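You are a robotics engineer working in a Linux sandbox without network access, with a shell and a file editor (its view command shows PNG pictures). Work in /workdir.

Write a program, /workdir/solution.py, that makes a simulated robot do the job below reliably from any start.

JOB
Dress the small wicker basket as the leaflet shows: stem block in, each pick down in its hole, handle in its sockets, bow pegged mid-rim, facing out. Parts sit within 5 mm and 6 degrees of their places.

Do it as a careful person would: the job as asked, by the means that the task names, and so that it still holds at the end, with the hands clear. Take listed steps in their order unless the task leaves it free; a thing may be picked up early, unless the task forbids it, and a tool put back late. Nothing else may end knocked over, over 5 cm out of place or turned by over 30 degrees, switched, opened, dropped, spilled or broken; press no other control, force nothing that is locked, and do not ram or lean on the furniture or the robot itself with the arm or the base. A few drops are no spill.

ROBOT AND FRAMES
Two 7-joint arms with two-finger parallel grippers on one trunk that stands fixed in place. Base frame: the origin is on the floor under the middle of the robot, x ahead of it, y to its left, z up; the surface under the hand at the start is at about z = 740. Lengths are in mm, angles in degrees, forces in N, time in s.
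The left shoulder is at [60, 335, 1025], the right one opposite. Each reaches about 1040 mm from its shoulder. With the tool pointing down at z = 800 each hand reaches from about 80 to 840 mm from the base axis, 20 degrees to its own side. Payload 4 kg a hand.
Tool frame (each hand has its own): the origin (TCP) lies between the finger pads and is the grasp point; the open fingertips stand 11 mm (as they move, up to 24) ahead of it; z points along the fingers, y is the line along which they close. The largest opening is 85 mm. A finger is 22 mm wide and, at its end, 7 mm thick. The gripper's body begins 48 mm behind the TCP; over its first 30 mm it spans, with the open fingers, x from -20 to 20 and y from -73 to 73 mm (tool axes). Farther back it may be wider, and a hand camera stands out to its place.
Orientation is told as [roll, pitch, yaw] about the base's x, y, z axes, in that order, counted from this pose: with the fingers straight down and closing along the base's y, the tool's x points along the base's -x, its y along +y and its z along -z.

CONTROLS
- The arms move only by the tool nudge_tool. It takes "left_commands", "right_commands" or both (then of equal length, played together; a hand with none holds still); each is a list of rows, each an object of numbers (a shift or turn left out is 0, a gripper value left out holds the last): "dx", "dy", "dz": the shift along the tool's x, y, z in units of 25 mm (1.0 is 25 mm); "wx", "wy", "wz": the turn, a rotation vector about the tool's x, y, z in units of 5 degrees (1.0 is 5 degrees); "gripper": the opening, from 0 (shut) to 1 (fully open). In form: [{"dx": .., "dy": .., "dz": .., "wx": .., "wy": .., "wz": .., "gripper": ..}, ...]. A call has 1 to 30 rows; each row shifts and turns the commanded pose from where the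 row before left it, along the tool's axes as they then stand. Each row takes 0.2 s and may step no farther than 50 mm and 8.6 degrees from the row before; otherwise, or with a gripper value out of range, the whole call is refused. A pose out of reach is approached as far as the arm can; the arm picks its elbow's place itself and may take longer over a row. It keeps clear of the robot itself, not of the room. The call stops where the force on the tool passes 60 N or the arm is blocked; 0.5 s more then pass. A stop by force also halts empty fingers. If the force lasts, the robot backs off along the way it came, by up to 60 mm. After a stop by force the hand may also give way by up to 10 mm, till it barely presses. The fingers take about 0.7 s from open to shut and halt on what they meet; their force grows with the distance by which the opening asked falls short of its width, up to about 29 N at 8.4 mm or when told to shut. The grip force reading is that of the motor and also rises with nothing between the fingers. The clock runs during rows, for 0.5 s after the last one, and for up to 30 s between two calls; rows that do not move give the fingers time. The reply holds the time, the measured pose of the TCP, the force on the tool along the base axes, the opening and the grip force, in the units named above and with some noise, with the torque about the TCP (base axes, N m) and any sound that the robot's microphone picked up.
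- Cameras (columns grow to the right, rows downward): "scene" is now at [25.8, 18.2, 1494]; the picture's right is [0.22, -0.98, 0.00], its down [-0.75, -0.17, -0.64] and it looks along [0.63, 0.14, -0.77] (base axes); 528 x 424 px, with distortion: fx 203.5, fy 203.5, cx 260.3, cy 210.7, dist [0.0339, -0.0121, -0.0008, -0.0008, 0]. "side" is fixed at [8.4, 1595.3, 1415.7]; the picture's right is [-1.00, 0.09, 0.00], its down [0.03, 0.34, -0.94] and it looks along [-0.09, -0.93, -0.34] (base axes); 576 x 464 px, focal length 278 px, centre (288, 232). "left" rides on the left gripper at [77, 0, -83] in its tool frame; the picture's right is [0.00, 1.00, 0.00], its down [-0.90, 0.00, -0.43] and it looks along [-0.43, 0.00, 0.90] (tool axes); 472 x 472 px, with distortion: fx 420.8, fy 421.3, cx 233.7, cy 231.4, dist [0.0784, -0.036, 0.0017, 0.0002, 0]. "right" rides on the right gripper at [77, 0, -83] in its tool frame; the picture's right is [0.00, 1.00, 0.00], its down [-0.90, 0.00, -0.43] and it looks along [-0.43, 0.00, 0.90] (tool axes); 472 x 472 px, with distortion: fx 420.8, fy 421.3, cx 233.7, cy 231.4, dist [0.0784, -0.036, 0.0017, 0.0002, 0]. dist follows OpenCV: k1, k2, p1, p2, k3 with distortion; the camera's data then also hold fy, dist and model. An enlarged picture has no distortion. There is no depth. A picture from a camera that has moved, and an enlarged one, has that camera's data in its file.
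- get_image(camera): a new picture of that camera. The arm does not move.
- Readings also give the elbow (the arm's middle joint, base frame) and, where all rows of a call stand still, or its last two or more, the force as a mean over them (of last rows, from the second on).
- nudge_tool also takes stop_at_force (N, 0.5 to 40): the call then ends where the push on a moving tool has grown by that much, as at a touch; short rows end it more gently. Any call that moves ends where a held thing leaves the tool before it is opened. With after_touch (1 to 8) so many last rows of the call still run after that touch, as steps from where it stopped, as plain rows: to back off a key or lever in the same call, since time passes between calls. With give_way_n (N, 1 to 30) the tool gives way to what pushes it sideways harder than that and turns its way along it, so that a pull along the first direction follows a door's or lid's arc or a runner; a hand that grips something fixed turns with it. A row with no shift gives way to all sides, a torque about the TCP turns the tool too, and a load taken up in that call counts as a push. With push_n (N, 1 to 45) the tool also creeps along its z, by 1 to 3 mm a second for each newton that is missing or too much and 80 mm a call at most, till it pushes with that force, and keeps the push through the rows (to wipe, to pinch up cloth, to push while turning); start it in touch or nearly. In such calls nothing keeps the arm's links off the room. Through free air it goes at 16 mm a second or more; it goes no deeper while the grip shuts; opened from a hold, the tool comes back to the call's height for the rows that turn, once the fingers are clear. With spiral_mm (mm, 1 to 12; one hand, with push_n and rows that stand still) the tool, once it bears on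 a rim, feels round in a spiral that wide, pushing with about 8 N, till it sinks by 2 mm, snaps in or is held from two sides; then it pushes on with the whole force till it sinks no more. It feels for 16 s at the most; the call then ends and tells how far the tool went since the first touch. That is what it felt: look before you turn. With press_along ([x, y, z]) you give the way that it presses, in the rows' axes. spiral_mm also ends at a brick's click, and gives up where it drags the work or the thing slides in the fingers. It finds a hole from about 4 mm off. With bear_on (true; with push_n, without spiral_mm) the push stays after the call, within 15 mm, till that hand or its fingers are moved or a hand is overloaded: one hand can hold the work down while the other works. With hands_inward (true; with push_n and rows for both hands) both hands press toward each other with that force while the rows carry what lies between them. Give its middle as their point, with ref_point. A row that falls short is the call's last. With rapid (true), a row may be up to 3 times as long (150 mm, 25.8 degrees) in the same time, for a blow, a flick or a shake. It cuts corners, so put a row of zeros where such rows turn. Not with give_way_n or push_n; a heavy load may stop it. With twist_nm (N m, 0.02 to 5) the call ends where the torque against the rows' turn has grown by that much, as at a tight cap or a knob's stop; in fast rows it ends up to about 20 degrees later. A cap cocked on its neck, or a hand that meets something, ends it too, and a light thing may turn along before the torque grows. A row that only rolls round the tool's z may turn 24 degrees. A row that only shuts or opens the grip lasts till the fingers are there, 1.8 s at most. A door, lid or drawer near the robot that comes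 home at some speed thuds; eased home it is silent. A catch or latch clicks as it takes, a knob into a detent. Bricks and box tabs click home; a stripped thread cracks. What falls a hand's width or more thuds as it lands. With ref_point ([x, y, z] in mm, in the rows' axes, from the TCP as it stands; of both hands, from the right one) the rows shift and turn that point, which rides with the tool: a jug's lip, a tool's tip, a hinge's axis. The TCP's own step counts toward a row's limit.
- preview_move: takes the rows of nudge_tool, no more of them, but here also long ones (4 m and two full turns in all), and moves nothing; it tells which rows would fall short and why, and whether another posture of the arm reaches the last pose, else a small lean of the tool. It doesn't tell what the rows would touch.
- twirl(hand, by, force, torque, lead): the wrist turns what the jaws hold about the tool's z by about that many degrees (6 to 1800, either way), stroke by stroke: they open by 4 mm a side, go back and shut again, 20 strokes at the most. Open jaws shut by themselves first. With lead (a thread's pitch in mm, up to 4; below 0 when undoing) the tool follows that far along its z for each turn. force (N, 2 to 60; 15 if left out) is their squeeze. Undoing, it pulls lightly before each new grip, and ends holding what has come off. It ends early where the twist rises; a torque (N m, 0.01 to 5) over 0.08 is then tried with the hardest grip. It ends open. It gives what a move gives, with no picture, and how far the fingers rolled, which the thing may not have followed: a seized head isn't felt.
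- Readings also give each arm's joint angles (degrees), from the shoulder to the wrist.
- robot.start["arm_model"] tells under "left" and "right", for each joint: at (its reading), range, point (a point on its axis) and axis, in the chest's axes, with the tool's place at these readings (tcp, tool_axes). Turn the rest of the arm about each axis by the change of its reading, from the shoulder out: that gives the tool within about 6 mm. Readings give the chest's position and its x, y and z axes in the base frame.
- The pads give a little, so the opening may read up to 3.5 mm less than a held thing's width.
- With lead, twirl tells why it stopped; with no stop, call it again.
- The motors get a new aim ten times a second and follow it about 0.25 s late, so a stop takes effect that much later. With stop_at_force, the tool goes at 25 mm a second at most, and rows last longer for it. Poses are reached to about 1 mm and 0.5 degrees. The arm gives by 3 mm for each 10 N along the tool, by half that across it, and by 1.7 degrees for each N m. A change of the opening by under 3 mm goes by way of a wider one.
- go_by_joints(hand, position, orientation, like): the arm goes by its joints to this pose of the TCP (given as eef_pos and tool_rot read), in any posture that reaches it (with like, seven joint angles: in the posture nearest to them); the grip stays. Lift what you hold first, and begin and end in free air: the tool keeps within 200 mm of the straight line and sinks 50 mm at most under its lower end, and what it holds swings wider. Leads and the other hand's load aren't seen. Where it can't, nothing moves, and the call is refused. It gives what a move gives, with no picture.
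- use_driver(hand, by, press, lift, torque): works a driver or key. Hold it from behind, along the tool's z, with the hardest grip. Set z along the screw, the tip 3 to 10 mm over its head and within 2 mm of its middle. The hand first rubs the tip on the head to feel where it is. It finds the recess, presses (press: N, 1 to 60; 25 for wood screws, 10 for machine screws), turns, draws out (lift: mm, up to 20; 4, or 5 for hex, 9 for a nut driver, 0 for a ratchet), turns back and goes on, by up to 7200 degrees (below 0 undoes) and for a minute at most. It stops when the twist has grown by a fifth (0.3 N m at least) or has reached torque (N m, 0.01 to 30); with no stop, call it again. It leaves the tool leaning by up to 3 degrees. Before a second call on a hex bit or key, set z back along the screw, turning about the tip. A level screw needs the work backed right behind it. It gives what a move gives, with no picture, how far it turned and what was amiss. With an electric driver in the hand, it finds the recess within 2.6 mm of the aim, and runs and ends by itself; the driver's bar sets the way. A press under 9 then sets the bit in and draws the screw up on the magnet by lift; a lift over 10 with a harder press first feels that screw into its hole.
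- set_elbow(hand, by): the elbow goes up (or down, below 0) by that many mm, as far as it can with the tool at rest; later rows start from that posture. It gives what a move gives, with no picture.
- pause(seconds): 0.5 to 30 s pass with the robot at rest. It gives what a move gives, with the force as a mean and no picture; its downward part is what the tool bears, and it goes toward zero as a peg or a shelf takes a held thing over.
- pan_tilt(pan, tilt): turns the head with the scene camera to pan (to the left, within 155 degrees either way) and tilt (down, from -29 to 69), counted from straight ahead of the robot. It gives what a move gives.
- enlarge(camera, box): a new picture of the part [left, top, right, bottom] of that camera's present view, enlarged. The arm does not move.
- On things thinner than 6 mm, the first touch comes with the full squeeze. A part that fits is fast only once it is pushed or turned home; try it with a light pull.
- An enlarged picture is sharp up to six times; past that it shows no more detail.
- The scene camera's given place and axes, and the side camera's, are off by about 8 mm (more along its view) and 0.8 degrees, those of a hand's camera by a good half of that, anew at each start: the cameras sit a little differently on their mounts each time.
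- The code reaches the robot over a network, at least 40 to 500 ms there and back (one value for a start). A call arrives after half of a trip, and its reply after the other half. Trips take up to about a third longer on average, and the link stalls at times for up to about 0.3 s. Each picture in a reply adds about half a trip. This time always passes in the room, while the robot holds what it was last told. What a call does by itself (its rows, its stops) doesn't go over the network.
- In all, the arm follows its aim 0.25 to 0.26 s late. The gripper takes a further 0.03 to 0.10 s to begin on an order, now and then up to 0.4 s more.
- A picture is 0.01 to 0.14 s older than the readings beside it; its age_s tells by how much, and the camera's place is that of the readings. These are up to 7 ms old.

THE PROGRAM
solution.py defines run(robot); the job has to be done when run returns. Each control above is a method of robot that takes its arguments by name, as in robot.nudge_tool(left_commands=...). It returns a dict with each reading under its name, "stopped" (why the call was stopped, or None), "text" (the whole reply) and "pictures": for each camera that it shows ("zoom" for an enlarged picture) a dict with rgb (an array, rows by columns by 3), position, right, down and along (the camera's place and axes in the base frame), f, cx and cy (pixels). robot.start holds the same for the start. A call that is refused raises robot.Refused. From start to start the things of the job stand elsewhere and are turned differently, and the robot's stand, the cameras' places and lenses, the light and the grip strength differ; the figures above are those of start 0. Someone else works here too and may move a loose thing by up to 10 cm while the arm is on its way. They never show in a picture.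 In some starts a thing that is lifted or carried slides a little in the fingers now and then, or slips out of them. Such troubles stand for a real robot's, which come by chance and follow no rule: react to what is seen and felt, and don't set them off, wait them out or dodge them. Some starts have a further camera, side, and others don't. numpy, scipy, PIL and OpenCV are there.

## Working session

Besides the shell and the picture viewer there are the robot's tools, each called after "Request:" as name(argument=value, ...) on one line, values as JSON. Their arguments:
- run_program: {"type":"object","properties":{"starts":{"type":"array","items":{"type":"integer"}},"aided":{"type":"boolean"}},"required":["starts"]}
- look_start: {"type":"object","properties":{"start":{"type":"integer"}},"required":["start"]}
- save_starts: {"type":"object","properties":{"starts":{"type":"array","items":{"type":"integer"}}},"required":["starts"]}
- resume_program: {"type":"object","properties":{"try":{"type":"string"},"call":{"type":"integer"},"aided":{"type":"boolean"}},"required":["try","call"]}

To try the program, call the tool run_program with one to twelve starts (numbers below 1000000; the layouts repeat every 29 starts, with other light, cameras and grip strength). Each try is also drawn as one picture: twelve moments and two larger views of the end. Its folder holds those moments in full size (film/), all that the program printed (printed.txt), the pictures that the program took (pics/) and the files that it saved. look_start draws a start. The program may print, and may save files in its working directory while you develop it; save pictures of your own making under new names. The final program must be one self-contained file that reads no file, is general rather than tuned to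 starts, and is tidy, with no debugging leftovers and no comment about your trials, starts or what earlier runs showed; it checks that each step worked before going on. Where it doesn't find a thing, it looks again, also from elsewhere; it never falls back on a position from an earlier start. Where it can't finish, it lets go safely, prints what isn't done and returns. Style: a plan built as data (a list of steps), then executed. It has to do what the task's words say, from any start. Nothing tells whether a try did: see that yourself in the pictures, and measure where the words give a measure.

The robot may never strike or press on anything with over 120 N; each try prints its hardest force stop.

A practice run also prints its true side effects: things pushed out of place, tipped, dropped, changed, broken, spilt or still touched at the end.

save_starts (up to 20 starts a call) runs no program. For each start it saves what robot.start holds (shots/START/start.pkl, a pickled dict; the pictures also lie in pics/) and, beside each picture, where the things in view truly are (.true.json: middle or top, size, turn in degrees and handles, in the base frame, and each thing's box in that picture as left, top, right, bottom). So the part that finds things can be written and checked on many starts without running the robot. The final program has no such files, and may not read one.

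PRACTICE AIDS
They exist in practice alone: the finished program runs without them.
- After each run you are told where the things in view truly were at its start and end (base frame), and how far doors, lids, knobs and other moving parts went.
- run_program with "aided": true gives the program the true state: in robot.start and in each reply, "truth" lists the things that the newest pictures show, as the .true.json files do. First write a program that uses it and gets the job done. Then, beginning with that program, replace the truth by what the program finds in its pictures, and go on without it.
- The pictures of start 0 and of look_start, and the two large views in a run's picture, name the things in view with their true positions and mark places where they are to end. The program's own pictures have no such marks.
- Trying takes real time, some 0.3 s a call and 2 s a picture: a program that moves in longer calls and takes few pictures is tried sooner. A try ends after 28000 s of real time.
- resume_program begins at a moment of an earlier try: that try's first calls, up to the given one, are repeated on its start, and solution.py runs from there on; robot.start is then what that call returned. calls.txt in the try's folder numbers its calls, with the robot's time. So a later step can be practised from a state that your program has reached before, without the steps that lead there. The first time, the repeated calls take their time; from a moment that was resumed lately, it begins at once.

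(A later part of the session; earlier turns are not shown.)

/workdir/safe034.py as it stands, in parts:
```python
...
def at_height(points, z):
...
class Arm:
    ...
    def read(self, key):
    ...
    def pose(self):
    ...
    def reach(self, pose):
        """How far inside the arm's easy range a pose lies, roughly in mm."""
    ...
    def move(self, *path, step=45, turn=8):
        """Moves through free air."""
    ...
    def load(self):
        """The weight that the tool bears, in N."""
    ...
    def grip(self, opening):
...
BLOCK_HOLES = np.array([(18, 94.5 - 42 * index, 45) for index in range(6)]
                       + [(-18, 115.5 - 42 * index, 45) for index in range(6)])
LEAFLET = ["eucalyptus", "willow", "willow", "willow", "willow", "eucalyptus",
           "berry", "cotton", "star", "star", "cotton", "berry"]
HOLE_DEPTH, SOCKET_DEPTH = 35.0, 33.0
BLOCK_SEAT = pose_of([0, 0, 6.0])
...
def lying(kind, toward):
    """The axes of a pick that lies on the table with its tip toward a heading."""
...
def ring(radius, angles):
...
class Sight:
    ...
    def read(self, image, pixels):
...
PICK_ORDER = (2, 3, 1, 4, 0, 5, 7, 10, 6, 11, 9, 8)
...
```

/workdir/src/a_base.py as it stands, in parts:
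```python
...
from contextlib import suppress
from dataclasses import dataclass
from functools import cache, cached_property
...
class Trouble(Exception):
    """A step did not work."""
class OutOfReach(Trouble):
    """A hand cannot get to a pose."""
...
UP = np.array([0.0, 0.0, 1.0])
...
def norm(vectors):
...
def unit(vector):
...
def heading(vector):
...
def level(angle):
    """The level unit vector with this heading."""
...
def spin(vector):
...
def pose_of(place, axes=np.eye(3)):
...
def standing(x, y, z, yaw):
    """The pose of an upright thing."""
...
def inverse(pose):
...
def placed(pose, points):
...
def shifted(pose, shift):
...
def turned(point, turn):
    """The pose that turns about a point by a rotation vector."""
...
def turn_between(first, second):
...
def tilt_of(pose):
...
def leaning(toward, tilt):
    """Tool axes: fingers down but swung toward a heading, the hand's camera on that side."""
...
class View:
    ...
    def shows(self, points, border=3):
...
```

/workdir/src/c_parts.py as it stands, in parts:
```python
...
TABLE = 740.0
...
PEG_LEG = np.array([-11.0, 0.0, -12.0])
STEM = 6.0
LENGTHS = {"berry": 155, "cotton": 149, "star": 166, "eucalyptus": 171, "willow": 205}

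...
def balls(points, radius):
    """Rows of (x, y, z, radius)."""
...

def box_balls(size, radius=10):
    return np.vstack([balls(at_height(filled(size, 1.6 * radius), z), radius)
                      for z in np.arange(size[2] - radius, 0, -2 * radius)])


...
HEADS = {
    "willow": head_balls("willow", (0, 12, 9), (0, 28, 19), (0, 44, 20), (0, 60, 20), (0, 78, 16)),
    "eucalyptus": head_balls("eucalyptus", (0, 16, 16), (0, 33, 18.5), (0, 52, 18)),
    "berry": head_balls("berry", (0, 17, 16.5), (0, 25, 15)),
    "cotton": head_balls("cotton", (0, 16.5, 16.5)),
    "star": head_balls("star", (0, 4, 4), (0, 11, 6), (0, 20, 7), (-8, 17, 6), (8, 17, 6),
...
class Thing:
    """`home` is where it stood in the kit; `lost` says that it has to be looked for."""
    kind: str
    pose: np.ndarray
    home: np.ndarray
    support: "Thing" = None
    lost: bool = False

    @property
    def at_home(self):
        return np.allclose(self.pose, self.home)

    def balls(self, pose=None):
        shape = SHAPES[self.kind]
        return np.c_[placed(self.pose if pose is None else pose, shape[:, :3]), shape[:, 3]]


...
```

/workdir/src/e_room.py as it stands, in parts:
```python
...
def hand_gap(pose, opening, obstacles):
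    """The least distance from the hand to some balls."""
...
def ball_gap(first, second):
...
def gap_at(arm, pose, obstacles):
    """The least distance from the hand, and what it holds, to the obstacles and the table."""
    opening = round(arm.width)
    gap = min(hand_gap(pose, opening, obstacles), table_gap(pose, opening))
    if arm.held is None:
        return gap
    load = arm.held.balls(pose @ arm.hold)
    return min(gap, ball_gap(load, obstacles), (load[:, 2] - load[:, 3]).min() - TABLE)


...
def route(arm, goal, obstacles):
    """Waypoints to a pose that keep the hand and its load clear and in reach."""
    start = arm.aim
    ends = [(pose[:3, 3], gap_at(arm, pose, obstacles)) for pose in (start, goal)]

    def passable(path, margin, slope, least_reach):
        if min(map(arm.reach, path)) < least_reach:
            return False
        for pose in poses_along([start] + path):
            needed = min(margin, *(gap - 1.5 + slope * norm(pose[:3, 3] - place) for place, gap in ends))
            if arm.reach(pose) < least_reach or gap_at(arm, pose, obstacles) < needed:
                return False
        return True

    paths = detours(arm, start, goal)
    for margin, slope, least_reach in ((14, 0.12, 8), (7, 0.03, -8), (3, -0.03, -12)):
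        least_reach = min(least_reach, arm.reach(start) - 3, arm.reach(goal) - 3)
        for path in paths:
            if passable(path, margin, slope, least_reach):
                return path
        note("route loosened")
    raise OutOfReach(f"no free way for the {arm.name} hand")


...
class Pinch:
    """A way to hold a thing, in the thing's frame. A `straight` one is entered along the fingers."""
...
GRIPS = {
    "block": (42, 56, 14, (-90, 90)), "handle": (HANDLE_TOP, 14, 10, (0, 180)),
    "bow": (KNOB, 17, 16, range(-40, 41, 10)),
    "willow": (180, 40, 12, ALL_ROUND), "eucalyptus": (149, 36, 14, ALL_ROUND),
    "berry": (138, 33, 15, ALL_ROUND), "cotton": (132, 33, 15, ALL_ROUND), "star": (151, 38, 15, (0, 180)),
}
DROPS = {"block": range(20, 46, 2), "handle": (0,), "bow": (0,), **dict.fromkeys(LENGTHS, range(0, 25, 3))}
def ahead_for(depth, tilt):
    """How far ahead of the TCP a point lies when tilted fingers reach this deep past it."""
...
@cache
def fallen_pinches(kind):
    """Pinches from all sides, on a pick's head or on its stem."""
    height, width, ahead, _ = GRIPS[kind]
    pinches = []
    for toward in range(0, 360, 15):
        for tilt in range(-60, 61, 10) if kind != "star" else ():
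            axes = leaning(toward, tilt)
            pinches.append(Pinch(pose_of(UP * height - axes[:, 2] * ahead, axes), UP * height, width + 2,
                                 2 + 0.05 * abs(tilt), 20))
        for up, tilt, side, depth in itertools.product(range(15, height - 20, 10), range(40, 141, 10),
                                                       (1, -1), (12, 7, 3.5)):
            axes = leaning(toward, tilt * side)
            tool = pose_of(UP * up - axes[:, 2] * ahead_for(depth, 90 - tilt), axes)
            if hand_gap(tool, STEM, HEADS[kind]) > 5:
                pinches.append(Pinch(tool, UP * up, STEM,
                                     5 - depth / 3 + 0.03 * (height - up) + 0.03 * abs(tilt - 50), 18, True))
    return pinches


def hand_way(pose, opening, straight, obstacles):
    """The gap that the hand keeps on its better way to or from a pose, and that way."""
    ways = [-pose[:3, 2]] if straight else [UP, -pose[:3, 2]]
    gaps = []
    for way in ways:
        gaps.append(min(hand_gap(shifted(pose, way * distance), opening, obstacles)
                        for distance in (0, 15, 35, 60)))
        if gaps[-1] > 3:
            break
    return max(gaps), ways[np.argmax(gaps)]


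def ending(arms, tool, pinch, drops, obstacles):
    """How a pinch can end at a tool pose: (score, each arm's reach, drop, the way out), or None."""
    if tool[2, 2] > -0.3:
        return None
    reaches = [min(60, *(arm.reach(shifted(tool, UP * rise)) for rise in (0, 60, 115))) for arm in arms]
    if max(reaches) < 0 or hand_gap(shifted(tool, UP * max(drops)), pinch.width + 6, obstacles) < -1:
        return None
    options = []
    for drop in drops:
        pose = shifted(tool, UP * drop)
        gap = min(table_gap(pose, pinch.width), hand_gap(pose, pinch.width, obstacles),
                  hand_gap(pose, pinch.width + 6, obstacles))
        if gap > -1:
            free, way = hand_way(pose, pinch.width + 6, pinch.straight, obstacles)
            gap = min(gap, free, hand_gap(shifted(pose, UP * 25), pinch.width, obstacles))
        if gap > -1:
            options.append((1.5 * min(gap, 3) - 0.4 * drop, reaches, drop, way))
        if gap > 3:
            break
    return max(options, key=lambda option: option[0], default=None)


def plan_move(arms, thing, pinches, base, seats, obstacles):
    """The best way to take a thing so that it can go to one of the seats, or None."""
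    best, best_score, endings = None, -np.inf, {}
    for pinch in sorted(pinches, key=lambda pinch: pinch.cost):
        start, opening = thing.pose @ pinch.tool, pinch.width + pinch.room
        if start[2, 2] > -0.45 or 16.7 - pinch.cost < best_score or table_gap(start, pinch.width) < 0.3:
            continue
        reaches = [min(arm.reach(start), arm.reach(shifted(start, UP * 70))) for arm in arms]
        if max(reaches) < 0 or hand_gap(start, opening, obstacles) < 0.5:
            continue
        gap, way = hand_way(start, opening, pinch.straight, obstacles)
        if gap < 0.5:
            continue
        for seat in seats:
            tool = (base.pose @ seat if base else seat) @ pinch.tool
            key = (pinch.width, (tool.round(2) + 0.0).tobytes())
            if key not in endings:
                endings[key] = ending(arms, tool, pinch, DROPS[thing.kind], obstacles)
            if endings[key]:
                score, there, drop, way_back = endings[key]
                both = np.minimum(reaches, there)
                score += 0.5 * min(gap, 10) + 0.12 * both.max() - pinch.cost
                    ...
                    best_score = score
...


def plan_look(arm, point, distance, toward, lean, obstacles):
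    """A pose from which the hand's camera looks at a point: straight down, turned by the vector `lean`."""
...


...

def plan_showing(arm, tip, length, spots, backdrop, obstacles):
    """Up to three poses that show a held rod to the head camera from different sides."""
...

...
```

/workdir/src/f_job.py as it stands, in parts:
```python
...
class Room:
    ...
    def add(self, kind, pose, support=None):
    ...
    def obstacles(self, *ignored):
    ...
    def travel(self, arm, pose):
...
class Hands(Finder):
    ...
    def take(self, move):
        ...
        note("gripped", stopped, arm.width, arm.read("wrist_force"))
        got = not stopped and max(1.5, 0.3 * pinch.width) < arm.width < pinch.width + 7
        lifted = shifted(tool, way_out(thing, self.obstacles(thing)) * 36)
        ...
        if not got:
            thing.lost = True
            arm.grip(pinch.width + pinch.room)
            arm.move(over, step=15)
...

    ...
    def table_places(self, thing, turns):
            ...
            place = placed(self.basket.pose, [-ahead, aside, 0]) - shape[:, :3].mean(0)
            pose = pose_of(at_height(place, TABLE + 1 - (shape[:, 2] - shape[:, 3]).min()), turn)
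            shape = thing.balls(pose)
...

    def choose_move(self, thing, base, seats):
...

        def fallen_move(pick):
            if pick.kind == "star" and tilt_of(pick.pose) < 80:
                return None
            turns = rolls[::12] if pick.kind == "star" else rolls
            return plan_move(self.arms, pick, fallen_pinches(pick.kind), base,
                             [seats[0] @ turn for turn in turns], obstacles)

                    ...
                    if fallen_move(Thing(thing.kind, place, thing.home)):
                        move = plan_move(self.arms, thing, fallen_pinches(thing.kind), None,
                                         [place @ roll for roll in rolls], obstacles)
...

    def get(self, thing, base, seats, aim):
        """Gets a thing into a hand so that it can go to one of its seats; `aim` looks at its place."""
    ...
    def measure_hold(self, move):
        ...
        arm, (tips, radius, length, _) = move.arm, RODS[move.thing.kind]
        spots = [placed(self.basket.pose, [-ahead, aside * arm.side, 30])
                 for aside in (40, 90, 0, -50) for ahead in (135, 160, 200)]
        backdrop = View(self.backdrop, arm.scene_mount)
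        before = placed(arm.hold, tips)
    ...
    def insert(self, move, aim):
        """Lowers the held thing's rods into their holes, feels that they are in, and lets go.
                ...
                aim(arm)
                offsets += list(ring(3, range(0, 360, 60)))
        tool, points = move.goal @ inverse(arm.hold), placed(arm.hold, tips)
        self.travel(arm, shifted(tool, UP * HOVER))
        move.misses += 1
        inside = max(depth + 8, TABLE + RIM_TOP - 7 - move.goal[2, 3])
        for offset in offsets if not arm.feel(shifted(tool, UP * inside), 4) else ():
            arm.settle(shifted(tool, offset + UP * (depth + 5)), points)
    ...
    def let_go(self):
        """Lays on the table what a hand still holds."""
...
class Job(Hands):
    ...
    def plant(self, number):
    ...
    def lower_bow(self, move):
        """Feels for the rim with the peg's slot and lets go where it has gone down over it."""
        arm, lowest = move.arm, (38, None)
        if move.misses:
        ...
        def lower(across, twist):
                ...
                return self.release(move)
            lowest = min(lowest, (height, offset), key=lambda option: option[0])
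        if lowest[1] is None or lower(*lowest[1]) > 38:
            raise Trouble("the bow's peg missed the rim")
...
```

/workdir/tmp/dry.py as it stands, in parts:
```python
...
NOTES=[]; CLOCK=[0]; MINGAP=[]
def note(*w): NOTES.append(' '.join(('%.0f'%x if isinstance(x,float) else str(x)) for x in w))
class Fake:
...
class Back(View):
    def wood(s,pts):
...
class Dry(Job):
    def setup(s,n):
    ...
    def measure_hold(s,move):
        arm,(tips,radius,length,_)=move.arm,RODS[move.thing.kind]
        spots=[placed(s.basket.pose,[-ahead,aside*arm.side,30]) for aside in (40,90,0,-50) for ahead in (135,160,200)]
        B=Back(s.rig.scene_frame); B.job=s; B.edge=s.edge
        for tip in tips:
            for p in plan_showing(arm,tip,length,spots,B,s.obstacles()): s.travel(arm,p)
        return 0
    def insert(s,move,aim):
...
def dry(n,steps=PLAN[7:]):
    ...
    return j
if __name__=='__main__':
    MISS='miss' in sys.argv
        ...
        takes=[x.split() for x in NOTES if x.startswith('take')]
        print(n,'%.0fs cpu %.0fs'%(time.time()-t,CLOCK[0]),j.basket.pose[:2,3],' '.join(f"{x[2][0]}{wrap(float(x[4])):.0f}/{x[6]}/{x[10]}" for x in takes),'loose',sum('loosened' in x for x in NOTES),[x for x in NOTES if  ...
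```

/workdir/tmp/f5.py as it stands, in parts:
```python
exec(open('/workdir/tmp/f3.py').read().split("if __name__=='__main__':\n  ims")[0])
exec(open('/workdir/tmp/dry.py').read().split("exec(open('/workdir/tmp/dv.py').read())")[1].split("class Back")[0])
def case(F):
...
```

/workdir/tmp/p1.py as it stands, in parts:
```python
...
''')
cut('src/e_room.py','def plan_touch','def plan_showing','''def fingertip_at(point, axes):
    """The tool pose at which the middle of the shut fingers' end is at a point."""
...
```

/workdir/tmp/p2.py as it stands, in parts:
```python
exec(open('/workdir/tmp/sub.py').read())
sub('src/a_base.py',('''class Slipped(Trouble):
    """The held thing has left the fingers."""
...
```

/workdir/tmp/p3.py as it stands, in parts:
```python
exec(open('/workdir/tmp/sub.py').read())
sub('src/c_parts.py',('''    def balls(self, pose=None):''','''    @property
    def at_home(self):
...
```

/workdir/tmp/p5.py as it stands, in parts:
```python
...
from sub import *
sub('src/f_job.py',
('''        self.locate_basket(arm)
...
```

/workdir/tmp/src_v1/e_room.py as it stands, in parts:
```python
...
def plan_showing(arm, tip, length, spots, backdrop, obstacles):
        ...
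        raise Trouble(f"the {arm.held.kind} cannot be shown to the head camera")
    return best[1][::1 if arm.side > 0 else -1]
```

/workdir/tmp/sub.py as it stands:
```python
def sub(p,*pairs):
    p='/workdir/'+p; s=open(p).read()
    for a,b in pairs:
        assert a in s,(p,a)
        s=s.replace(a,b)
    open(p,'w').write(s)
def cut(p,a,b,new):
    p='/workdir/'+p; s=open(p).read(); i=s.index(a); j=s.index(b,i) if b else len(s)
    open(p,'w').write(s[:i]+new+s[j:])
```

View /workdir/tmp/a.png

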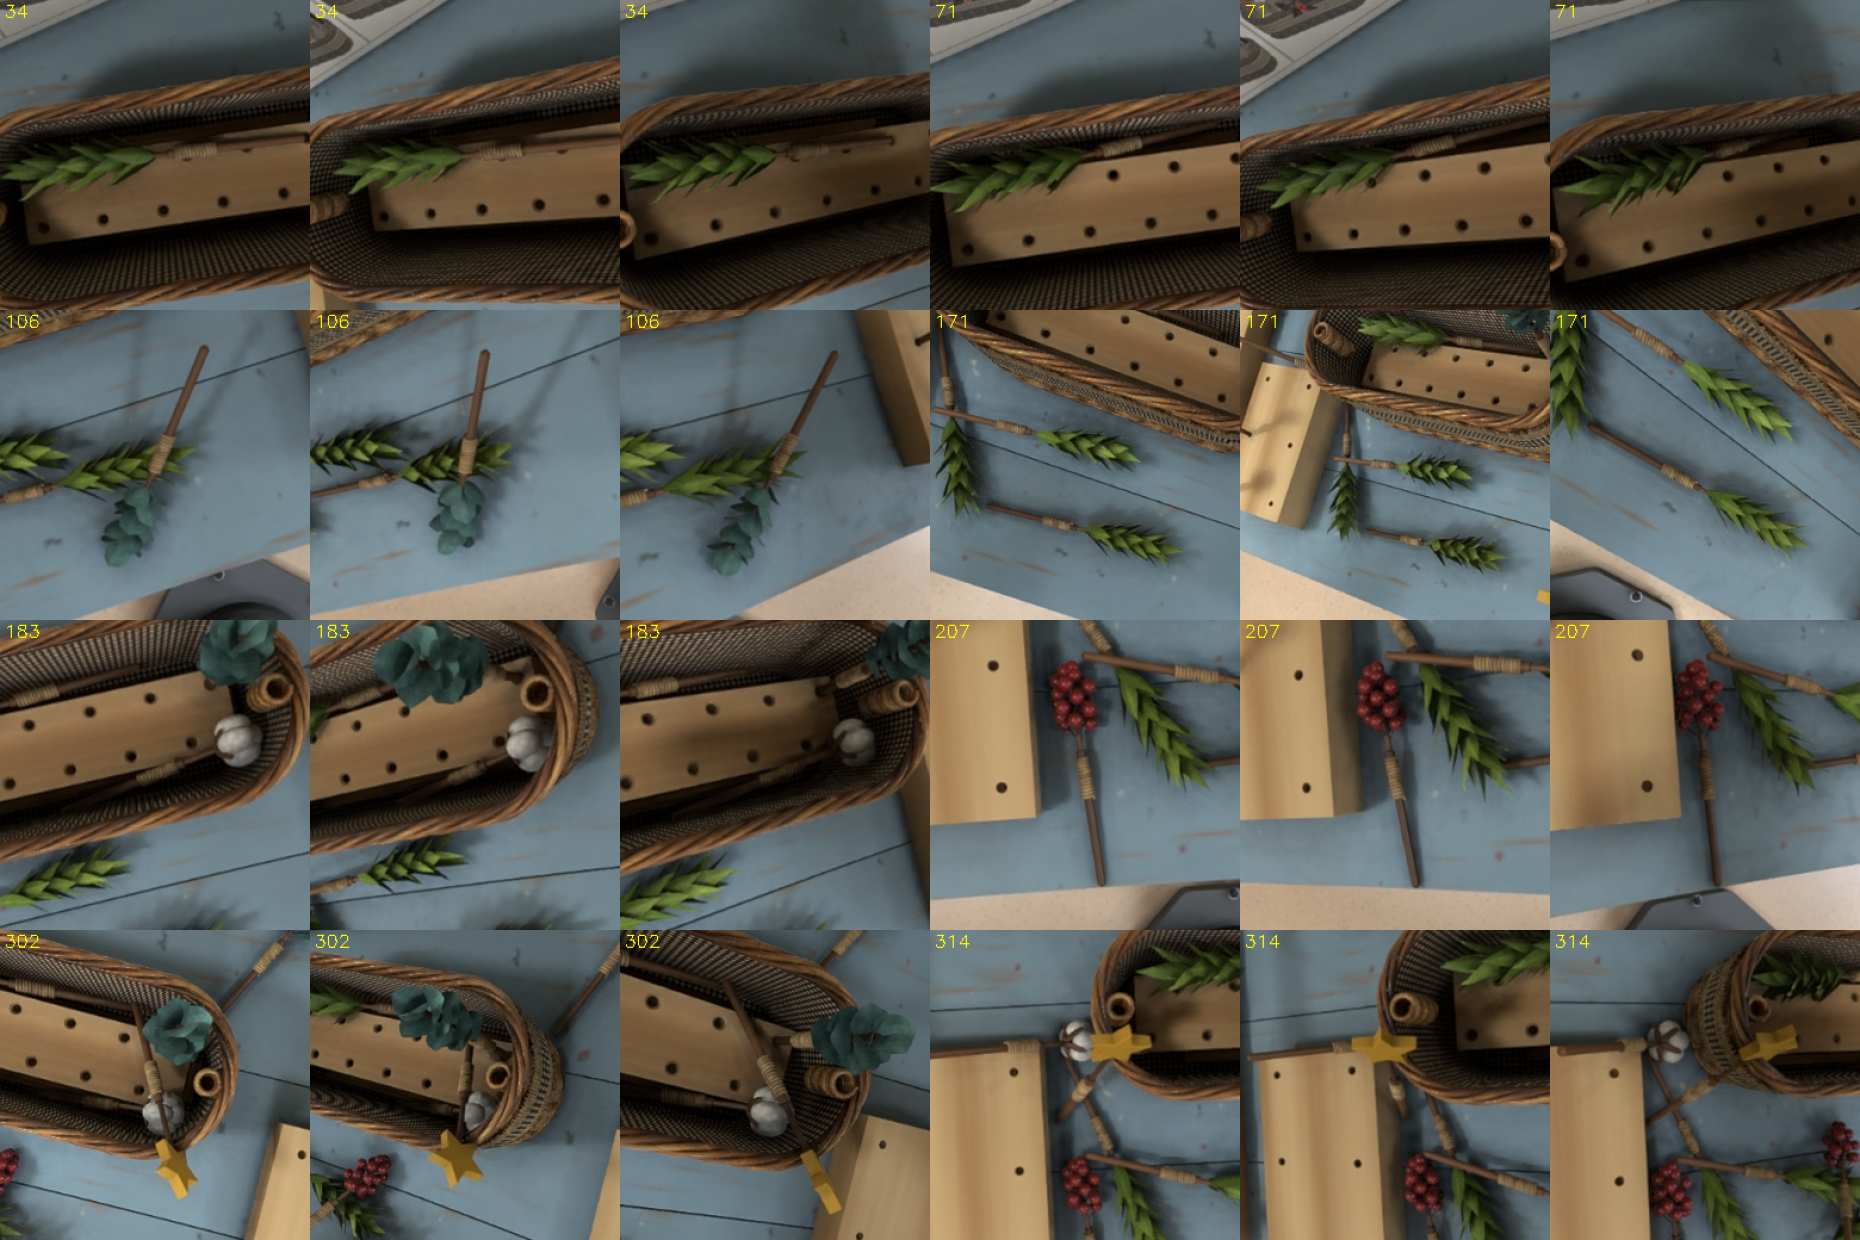

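```bash
cd /workdir; cp -r src src_034; cat > tmp/ed1.py <<'EOF'
import sys; sys.path.insert(0,'/workdir/tmp')
from sub import *
cut('src/e_room.py','def plan_showing(',None,'''def showing_poses(arm, thing, tip, rod, camera, obstacles):
    """With a held thing at a pose, the hand's poses round its rod that hide nothing, by their turn."""
    ends = placed(thing, rod[[1, -1]])
    sights = balls(ends[:, None] + unit(camera - ends[0]) * np.arange(20, 420, 15)[:, None], 0)
    poses = {roll: thing @ turned(tip, UP * roll) @ inverse(arm.hold) for roll in range(0, 360, 15)}
    return {roll: pose for roll, pose in poses.items()
            if pose[2, 2] < -0.3 and arm.reach(pose) > 15 and hand_gap(pose, round(arm.width), sights) > 6
            and gap_at(arm, pose, obstacles) > 12}


def plan_showing(arm, tip, length, spots, backdrop, obstacles):
    """Three poses that show a held rod to the head camera from different sides, before the bare table.

    A pick is held low and leans along the table rather than toward its edge.
    """
    rod = tip + UP * np.linspace(-12, length, 6)[:, None]
    leans = [(25, np.zeros(3))]
    if arm.held.kind in LENGTHS:
        leans += [(0, level(toward + 90) * lean) for toward in (-90, -65, 65, 90) for lean in (30, 55, 80)]
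    options = []
    for (spot_cost, spot), (lean_cost, lean) in itertools.product(spots, leans):
        sight = unit(backdrop.place - spot)
        thing = pose_of(spot - spin(lean) @ rod.mean(0), spin(lean))
        thing = shifted(thing, sight * (TABLE + 27 - lowest(arm.held.balls(thing))) / sight[2])
        side = np.cross(thing[:3, 2], sight)
        around = placed(thing, rod)[:, None] + unit(side) * np.arange(-20, 21, 4)[:, None]
        if norm(side) < 0.5 or not backdrop.shows(around).all() or backdrop.wood(around).mean() > 0.06:
            continue
        poses = showing_poses(arm, thing, tip, rod, backdrop.place, obstacles)
        for middle, half in itertools.product(poses, (60, -60, 45, -45, 30, -30)):
            three = [poses.get((middle + turn) % 360) for turn in (-half, 0, half)]
            if all(pose is not None for pose in three):
                ease = min(min(arm.reach(pose), 50) - max(0, 150 - tilt_of(pose)) for pose in three)
                options.append((abs(half) + 0.4 * ease - 0.1 * norm(turn_between(arm.aim, three[0]))
                                - spot_cost - lean_cost, three))
    if not options:
        raise OutOfReach(f"the {arm.held.kind} cannot be shown to the head camera")
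    return max(options, key=lambda option: option[0])[1]
''')
sub('src/c_parts.py',('''def box_balls(''','''def lowest(solids):
    return (solids[:, 2] - solids[:, 3]).min()


def box_balls('''),
('''    """`home` is where it stood in the kit; `lost` says that it has to be looked for."""''',
 '''    """`home` is where it stood in the kit; `lost` says that it has to be looked for.

    `foiled` are the hand's poses at which it could not be taken.
    """'''),
('''    lost: bool = False
''','''    lost: bool = False
    foiled: tuple = ()
'''),
('STEM = 6.0\n','STEM, TWINE = 6.0, 10.0\n'))
sub('src/a_base.py',('import dataclass','import dataclass, replace'))
sub('src/e_room.py',('(load[:, 2] - load[:, 3]).min() - TABLE','lowest(load) - TABLE'))
cut('src/e_room.py','@cache\ndef fallen_pinches','def hand_way','''@cache
def fallen_pinches(kind):
    """Pinches from all sides, on a pick's head or on its stem."""
    height, width, ahead, _ = GRIPS[kind]
    pinches = []
    for toward, side in itertools.product(range(0, 360, 15), (1, -1)):
        across = {0: width, 90: TWINE}.get(toward % 180) if kind == "star" else width
        for tilt, room in itertools.product(range(0, 131, 10), (20, 10)) if across else ():
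            axes = leaning(toward, tilt * side)
            pinches.append(Pinch(pose_of(UP * height - axes[:, 2] * ahead, axes), UP * height, across,
                                 9 - room / 5, room))
        for up, tilt, depth in itertools.product(range(15, height - 20, 10), range(40, 141, 10), (12, 7, 3.5)):
            axes = leaning(toward, tilt * side)
            tool = pose_of(UP * up - axes[:, 2] * ahead_for(depth, 90 - tilt), axes)
            if hand_gap(tool, TWINE, HEADS[kind]) > 5:
                pinches.append(Pinch(tool, UP * up, TWINE, 4 - depth / 3 + 0.03 * (height - up), 16, True))
    return pinches


def pinches_for(thing):
    """The pinches from above on a thing that has fallen; steep ones and those not yet tried cost less."""
    pinches = fallen_pinches(thing.kind)
    tools = thing.pose @ np.array([pinch.tool for pinch in pinches])
    costs = 0.1 * (np.degrees(np.arccos(-tools[:, 2, 2].clip(-1, 1))) - 25).clip(0)
    for foiled in thing.foiled:
        costs += 10 * np.exp(-(norm(tools[:, :3, 3] - foiled[:3, 3]) / 30) ** 2
                             - (norm(tools[:, :3, 2] - foiled[:3, 2]) / 0.6) ** 2)
    return [replace(pinch, cost=pinch.cost + cost)
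            for pinch, tool, cost in zip(pinches, tools, costs) if tool[2, 2] < -0.45]


''')
sub('src/e_room.py',('''(1.5 * min(gap, 3) - 0.4 * drop, reaches, drop, way))''','''(1.5 * min(gap, 3) - 0.4 * drop - 0.1 * max(0, 130 - tilt_of(tool)),
                            reaches, drop, way))'''),
('if start[2, 2] > -0.45 or 16.7','if 16.7'),
('''def plan_look(''','''def replan(move, rolls, obstacles):
    """Fits a move's ending to the way the thing really lies in the hand; tells whether there is one."""
    options = []
    for roll in rolls:
        seat = move.seat @ standing(0, 0, 0, roll)
        end = ending([move.arm], move.base.pose @ seat @ inverse(move.arm.hold), move.pinch,
                     DROPS[move.thing.kind], obstacles)
        if end:
            score, (reach,), drop, way = end
            options.append((score + 0.12 * min(reach, 30) - 0.15 * abs(roll), seat, drop, (move.ways[0], way)))
    if options:
        _, move.seat, move.drop, move.ways = max(options, key=lambda option: option[0])
    return bool(options)


def plan_look('''))
sub('src/f_job.py',('max(1.5, 0.3 * pinch.width) < arm.width','0.2 * pinch.width < arm.width'),
('''            thing.lost = True
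            arm.grip(pinch.width + pinch.room)''','''            thing.lost, thing.foiled = True, thing.foiled + (tool,)
            arm.grip(pinch.width + pinch.room)'''),
('TABLE + 1 - (shape[:, 2] - shape[:, 3]).min()','TABLE + 1 - lowest(shape)'),
('''            if pick.kind == "star" and tilt_of(pick.pose) < 80:
                return None
            turns = rolls[::12] if pick.kind == "star" else rolls
            return plan_move(self.arms, pick, fallen_pinches(pick.kind), base,''','''            if pick.kind == "star" and abs(pick.pose[2, 0]) < 0.95:
                return None
            turns = rolls[::12] if pick.kind == "star" else rolls
            return plan_move(self.arms, pick, pinches_for(pick), base,'''),
('''thing, fallen_pinches(thing.kind), None,''','''thing, pinches_for(thing), None,'''),
('''        spots = [placed(self.basket.pose, [-ahead, aside * arm.side, 30])
                 for aside in (40, 90, 0, -50) for ahead in (135, 160, 200)]
''','''        length = min(length, move.pinch.point[2] - 20)
        spots = [(0.25 * ahead, placed(self.basket.pose, [-ahead, aside, 0]))
                 for aside in (-80, -30, 30, 80) for ahead in (95, 120, 150)]
'''),
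('''                offsets += list(ring(3, range(0, 360, 60)))
''','''                offsets += list(ring(3, range(0, 360, 60)))
            rolls = range(-180, 180, 10) if move.thing.kind in LENGTHS.keys() - {"star"} else (0,)
            if not replan(move, rolls, self.obstacles()) and move.thing.kind in LENGTHS:
                self.let_go()
                raise Trouble(f"the {move.thing.kind} lies too crooked in the fingers")
'''),
('arm, lowest = move.arm, (38, None)','arm, best = move.arm, (38, None)'),
('lowest = min(lowest, (height','best = min(best, (height'),
('if lowest[1] is None or lower(*lowest[1])','if best[1] is None or lower(*best[1])'))
EOF
python tmp/ed1.py
python - <<'EOF'
import sys; sys.path.insert(0,'/workdir/tmp')
from sub import *
sub('tmp/dry.py',('''        spots=[placed(s.basket.pose,[-ahead,aside*arm.side,30]) for aside in (40,90,0,-50) for ahead in (135,160,200)]
''','''        length=min(length,move.pinch.point[2]-20)
        spots=[(0.25*ahead,placed(s.basket.pose,[-ahead,aside,0])) for aside in (-80,-30,30,80) for ahead in (95,120,150)]
'''),('''            for p in plan_showing(arm,tip,length,spots,B,s.obstacles()): s.travel(arm,p)
''','''            t=time.time(); P=plan_showing(arm,tip,length,spots,B,s.obstacles()); th=P[1]@arm.hold
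            note('show',move.thing.kind,arm.name,(placed(th,tip)-s.basket.pose[:3,3]).round(),'lean',tilt_of(th),heading(th[:3,2]),'spread',norm(turn_between(P[0],P[2])),'tool',[round(180-tilt_of(p)) for p in P],'reach',[round(arm.reach(p)) for p in P],'%.1fs'%(time.time()-t))
            for p in P: s.travel(arm,p)
'''),("flush=True)","flush=True)\n        if 'v' in sys.argv: print(*[x for x in NOTES if x.startswith('show')],sep='\\n')"))
EOF
time python tmp/dry.py 19 8 miss v
```

```text
19 45s cpu 779s [556. 152.] l90/5/32 l-100/10/0 l-80/15/0 l-100/10/0 r60/20/0 l-100/10/0 l-90/10/0 l-10/10/0 l0/15/0 l-60/10/0 l0/10/15 l0/10/3 l0/10/15 l0/10/0 r-20/40/0 loose 0 ['!!hook']
show willow left [-134.  -20.   27.] lean 30 -65 spread 120 tool [22, 21, 31] reach [79, 103, 83] 1.6s
show willow left [-134.  -20.   27.] lean 30 -65 spread 120 tool [22, 16, 30] reach [78, 125, 107] 2.0s
show willow left [-134.  -20.   27.] lean 30 -65 spread 120 tool [22, 21, 31] reach [79, 103, 83] 2.2s
show willow right [-134.  -20.   27.] lean 30 -65 spread 120 tool [32, 13, 19] reach [62, 169, 80] 1.3s
show eucalyptus left [-134.  -20.   27.] lean 30 -65 spread 120 tool [22, 21, 31] reach [98, 124, 105] 2.4s
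show eucalyptus left [-136.  -66.   27.] lean 30 -65 spread 120 tool [23, 21, 30] reach [68, 94, 76] 2.6s
show cotton left [-136.  -95.   27.] lean 30 65 spread 120 tool [29, 20, 24] reach [139, 163, 148] 2.2s
show cotton left [-136.  -95.   27.] lean 30 65 spread 120 tool [27, 15, 24] reach [102, 161, 108] 2.2s
show berry left [-127.  -18.   27.] lean 30 -90 spread 120 tool [24, 20, 29] reach [182, 153, 106] 2.4s
show berry left [-136.  -95.   27.] lean 30 65 spread 120 tool [27, 20, 25] reach [142, 178, 121] 2.3s
show star left [-136.  -66.   27.] lean 30 -65 spread 120 tool [27, 20, 25] reach [82, 89, 55] 2.9s
show star left [-136.  -66.   27.] lean 30 -65 spread 120 tool [27, 20, 25] reach [82, 89, 55] 3.2s
show handle left [-114.   26.   28.] lean 0 -80 spread 120 tool [10, 10, 10] reach [75, 128, 45] 0.1s
show handle left [-118.  -79.   28.] lean 0 -90 spread 90 tool [10, 10, 10] reach [120, 147, 197] 0.1s
8 28s cpu 734s [733. 115.] l-90/15/36 l-50/35/0 r60/45/0 l-60/40/0 r70/50/0 l-70/50/0 r70/40/0 l0/15/0 l0/30/0 l-60/25/0 r10/25/15 l0/20/6 l0/20/18 l0/31/0 r40/30/0 loose 0 ['!! handle in its sockets the handle cannot be shown to the head camera']
show willow left [-146.  -47.   27.] lean 30 65 spread 120 tool [49, 22, 12] reach [148, 86, 30] 1.4s
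show willow right [-162.  -16.   27.] lean 30 -90 spread 120 tool [64, 38, 15] reach [52, 51, 22] 0.7s
show willow left [-144.   37.   27.] lean 30 -65 spread 120 tool [17, 22, 51] reach [30, 148, 63] 1.2s
show willow right [-141.  -95.   27.] lean 30 90 spread 120 tool [21, 37, 65] reach [24, 78, 28] 0.5s
show eucalyptus left [-144.   37.   27.] lean 30 -65 spread 120 tool [29, 25, 54] reach [32, 40, 146] 0.7s
show eucalyptus right [-144.   37.   27.] lean 30 -65 spread 120 tool [69, 55, 27] reach [69, 74, 79] 0.9s
show cotton left [-141.  -95.   27.] lean 30 90 spread 120 tool [30, 16, 22] reach [64, 158, 63] 2.6s
show cotton left [-135.   85.   27.] lean 30 -90 spread 120 tool [41, 15, 15] reach [176, 129, 42] 1.8s
show berry left [-146.  -47.   27.] lean 30 65 spread 120 tool [40, 17, 12] reach [146, 137, 41] 1.7s
show berry right [-144.   37.   27.] lean 30 -65 spread 120 tool [15, 38, 53] reach [70, 82, 92] 0.8s
show star left [-137.    7.   27.] lean 30 90 spread 120 tool [31, 12, 21] reach [65, 172, 78] 2.1s
show star left [-137.    7.   27.] lean 30 90 spread 120 tool [31, 12, 21] reach [65, 172, 78] 2.1s
real	1m13.914s
user	1m13.117s
sys	0m0.140s
```

```bash
cd /workdir; python - <<'EOF'
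import sys; sys.path.insert(0,'/workdir/tmp')
from sub import *
sub('src/e_room.py',('''    options = []
    for (spot_cost, spot), (lean_cost, lean) in itertools.product(spots, leans):
''','''    best = (-np.inf, None)
    for (spot_cost, spot), (lean_cost, lean) in itertools.product(spots, leans):
        if best[0] > 68 - spot_cost - lean_cost:
            continue
'''),
('(60, -60, 45, -45, 30, -30)','(60, -60, 45, -45, 30, -30, 15, -15)'),
('''                options.append((abs(half) + 0.4 * ease - 0.1 * norm(turn_between(arm.aim, three[0]))
                                - spot_cost - lean_cost, three))
    if not options:
''','''                score = abs(half) + 0.4 * ease - 0.1 * norm(turn_between(arm.aim, three[0]))
                best = max(best, (score - spot_cost - lean_cost, three), key=lambda option: option[0])
    if best[1] is None:
'''),('''    return max(options, key=lambda option: option[0])[1]
''','''    return max(options, key=lambda option: option[0])[1]
'''))
s=open('src/e_room.py').read(); i=s.rindex('    return max(options, key=lambda option: option[0])[1]'); open('src/e_room.py','w').write(s[:i]+'    return best[1]\n')
for f in ('src/f_job.py',): sub(f,('for aside in (-80, -30, 30, 80) for ahead in (95, 120, 150)]','for ahead in (95, 120, 150, 190) for aside in (-80, -30, 30, 80)]'))
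sub('tmp/dry.py',('for aside in (-80,-30,30,80) for ahead in (95,120,150)]','for ahead in (95,120,150,190) for aside in (-80,-30,30,80)]'))
EOF
cat > tmp/dry2.py <<'EOF'
# dry recovery of fallen picks: random table poses / recorded ones
exec(open('/workdir/tmp/dry.py').read().split("if __name__=='__main__':")[0])
def _ff(s,thing,*places): thing.lost=False; CLOCK[0]+=45
Dry.find_fallen=_ff
def scene(n,k):
    j=Dry(Fake(n)); j.setup(n); j.block.pose=j.basket.pose@BLOCK_SEAT; j.block.support=j.basket
    for number in PICK_ORDER[:k+1]:
        goal=j.block.pose@pose_of(BLOCK_HOLES[number]-UP*HOLE_DEPTH)
        p=min([t for t in j.things if t.kind==LEAFLET[number] and t not in j.picks.values()],key=lambda t:norm(t.pose[:3,3]-goal[:3,3]))
        j.picks[number]=p
        if number!=PICK_ORDER[k]: p.pose=goal; p.support=j.block; j.planted.add(number)
    return j,PICK_ORDER[k],p
def attempt(j,number,label):
    NOTES.clear(); CLOCK[0]=0; t=time.time(); res='ok'
    try: j.plant(number)
    except Trouble as e: res='FAIL '+str(e)
    out=[]
    for x in NOTES:
        w=x.split()
        if w[0]=='take': out.append(f"{w[2][0]}:tilt{w[6]}/at{w[8]}/drop{w[10]}/{w[12]}")
        if w[0]=='show': out.append('show '+x[x.index('lean'):x.index('reach')])
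        if w[0] in('!!reach','by'): out.append(x[:20])
    print(label,res,'%.0fs cpu'%(time.time()-t),*out,'loose',sum('loosened' in x for x in NOTES),flush=True)
    return res=='ok'
if __name__=='__main__':
    R=np.random.default_rng(int(sys.argv[1])); ok=0
    for i in range(int(sys.argv[2])):
        n,k=int(R.integers(29)),int(R.integers(12)); j,number,p=scene(n,k); obs=j.obstacles(p)
        while 1:
            a=R.uniform(0,1); start=p.pose[:3,3]*(1-a)+a*j.basket.pose[:3,3] if R.random()<0.7 else placed(j.basket.pose,[-135,R.uniform(-90,90),0])
            h=R.uniform(-180,180); pose=pose_of(at_height(start+R.normal(0,30,3),0),lying(p.kind,h)@spin(UP*(R.choice([0,180]) if p.kind=='star' else R.uniform(0,360))))
            pose[2,3]=TABLE+(5 if p.kind=='star' else 3); b=p.balls(pose)
            if ball_gap(b,obs)>0 and b[:,0].min()>j.edge-20 and b[-1,0]>j.edge+10: break
        p.pose=pose; p.support=None; p.lost=True
        ok+=attempt(j,number,f"{n} {p.kind} {number} {(placed(pose,UP*100)-j.basket.pose[:3,3])[:2].round()} tip {h:.0f} gap {ball_gap(b,obs):.0f}")
    print('ok',ok)
EOF
(python tmp/dry2.py 1 20 > tmp/o1.txt 2>&1 &) ; python tmp/dry2.py 2 20 > tmp/o2.txt 2>&1; sleep 20; cat tmp/o1.txt tmp/o2.txt
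```

```text
13 cotton 7 [-208.  168.] tip -35 gap 13 ok 6s cpu r:tilt50/at85/drop0/block show lean 55 65 spread 90 tool [20, 17, 51]  loose 0
14 eucalyptus 5 [-168.  122.] tip -86 gap 20 ok 5s cpu l:tilt60/at75/drop18/block show lean 55 65 spread 30 tool [34, 22, 10]  loose 0
1 willow 3 [-160.   58.] tip -88 gap 20 ok 4s cpu l:tilt60/at85/drop0/block show lean 55 65 spread 30 tool [22, 10, 7]  loose 0
22 willow 3 [-106. -123.] tip -48 gap 20 ok 2s cpu r:tilt50/at85/drop0/block show lean 55 65 spread 60 tool [9, 17, 39]  loose 0
20 willow 4 [ -76. -152.] tip -4 gap 4 FAIL no free way for the right hand 73s cpu r:tilt40/at180/drop0/block show lean 55 -90 spread 120 tool [36, 19, 55]  by joints right [ 34 loose 6
27 willow 4 [-120.  -84.] tip 89 gap 20 FAIL the willow cannot be shown to the head camera 1s cpu l:tilt70/at85/drop12/block loose 0
22 willow 4 [  72. -208.] tip -128 gap 4 ok 10s cpu r:tilt90/at95/drop0/None r:tilt60/at180/drop0/block show lean 30 65 spread 120 tool [47, 30, 52]  loose 0
13 willow 1 [108. 255.] tip -145 gap 20 ok 7s cpu l:tilt110/at180/drop0/None r:tilt60/at85/drop0/block show lean 55 65 spread 90 tool [34, 7, 42]  loose 0
24 willow 4 [-185. -135.] tip 36 gap 6 ok 5s cpu l:tilt50/at85/drop0/block show lean 80 -90 spread 60 tool [50, 33, 33]  loose 0
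5 cotton 10 [-191.  -66.] tip -24 gap 20 FAIL the cotton cannot be shown to the head camera 4s cpu r:tilt60/at95/drop0/block loose 0
25 berry 6 [ -98. -115.] tip 70 gap 13 ok 4s cpu r:tilt70/at95/drop9/block show lean 80 90 spread 30 tool [31, 18, 10]  loose 0
15 berry 6 [-116.  126.] tip -34 gap 1 ok 5s cpu r:tilt70/at95/drop9/block show lean 80 65 spread 30 tool [11, 22, 35]  loose 0
14 star 9 [-141.  -92.] tip 69 gap 20 ok 6s cpu l:tilt50/at105/drop0/block show lean 55 -90 spread 30 tool [5, 13, 24]  loose 0
2 cotton 7 [-198.  106.] tip -18 gap 20 ok 3s cpu r:tilt60/at95/drop0/block show lean 80 -65 spread 30 tool [31, 22, 21]  loose 0
1 berry 11 [-184. -160.] tip 2 gap 20 ok 4s cpu r:tilt50/at85/drop0/block show lean 55 65 spread 90 tool [20, 17, 51]  loose 0
21 willow 3 [-122.  -78.] tip 86 gap 20 ok 3s cpu l:tilt60/at85/drop0/block show lean 80 -65 spread 60 tool [21, 38, 63]  loose 0
1 eucalyptus 5 [-130.  111.] tip -83 gap 18 ok 4s cpu l:tilt60/at75/drop18/block show lean 55 65 spread 30 tool [22, 10, 7]  loose 0
8 cotton 10 [-142. -118.] tip -5 gap 2 ok 3s cpu l:tilt60/at95/drop0/block show lean 55 65 spread 60 tool [10, 18, 42]  loose 0
1 star 8 [-79.  96.] tip 84 gap 5 ok 4s cpu l:tilt100/at25/drop0/None r:tilt60/at105/drop0/block show lean 55 -65 spread 30 tool [22, 10, 7]  loose 0
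27 willow 3 [-190.   -6.] tip -76 gap 20 FAIL the willow cannot be shown to the head camera 2s cpu r:tilt60/at85/drop0/block loose 0
4 cotton 10 [-202. -126.] tip 17 gap 20 ok 2s cpu r:tilt60/at95/drop0/block show lean 55 65 spread 30 tool [42, 54, 66]  loose 0
8 star 8 [ 50. 157.] tip 180 gap 4 FAIL no way to take the star and set it down 6s cpu loose 0
26 berry 6 [-181.  110.] tip -79 gap 20 ok 4s cpu l:tilt60/at138/drop0/block show lean 55 65 spread 90 tool [22, 18, 54]  loose 0
18 cotton 10 [-162. -155.] tip -10 gap 20 ok 3s cpu r:tilt60/at95/drop0/block show lean 55 65 spread 30 tool [34, 22, 10]  loose 0
18 cotton 10 [-136.  -10.] tip -9 gap 0 ok 2s cpu r:tilt60/at95/drop0/block show lean 55 65 spread 90 tool [34, 7, 42]  loose 0
25 star 8 [ 11. 178.] tip -124 gap 1 FAIL the star does not come to lie so that it can be set in 21s cpu l:tilt80/at95/drop3/None by joints left [-41. !!reach -16 left [46 r:tilt70/at105/drop0/None by joints left [-41. r:tilt70/at105/drop0/None r:tilt70/at105/drop0/None loose 8
3 willow 2 [-139.  108.] tip -15 gap 2 ok 4s cpu r:tilt50/at85/drop0/block show lean 55 -65 spread 30 tool [20, 9, 6]  loose 0
4 star 8 [-164.  -27.] tip 102 gap 20 ok 1s cpu r:tilt60/at105/drop0/block show lean 55 -65 spread 30 tool [7, 10, 22]  loose 0
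ok 16
```

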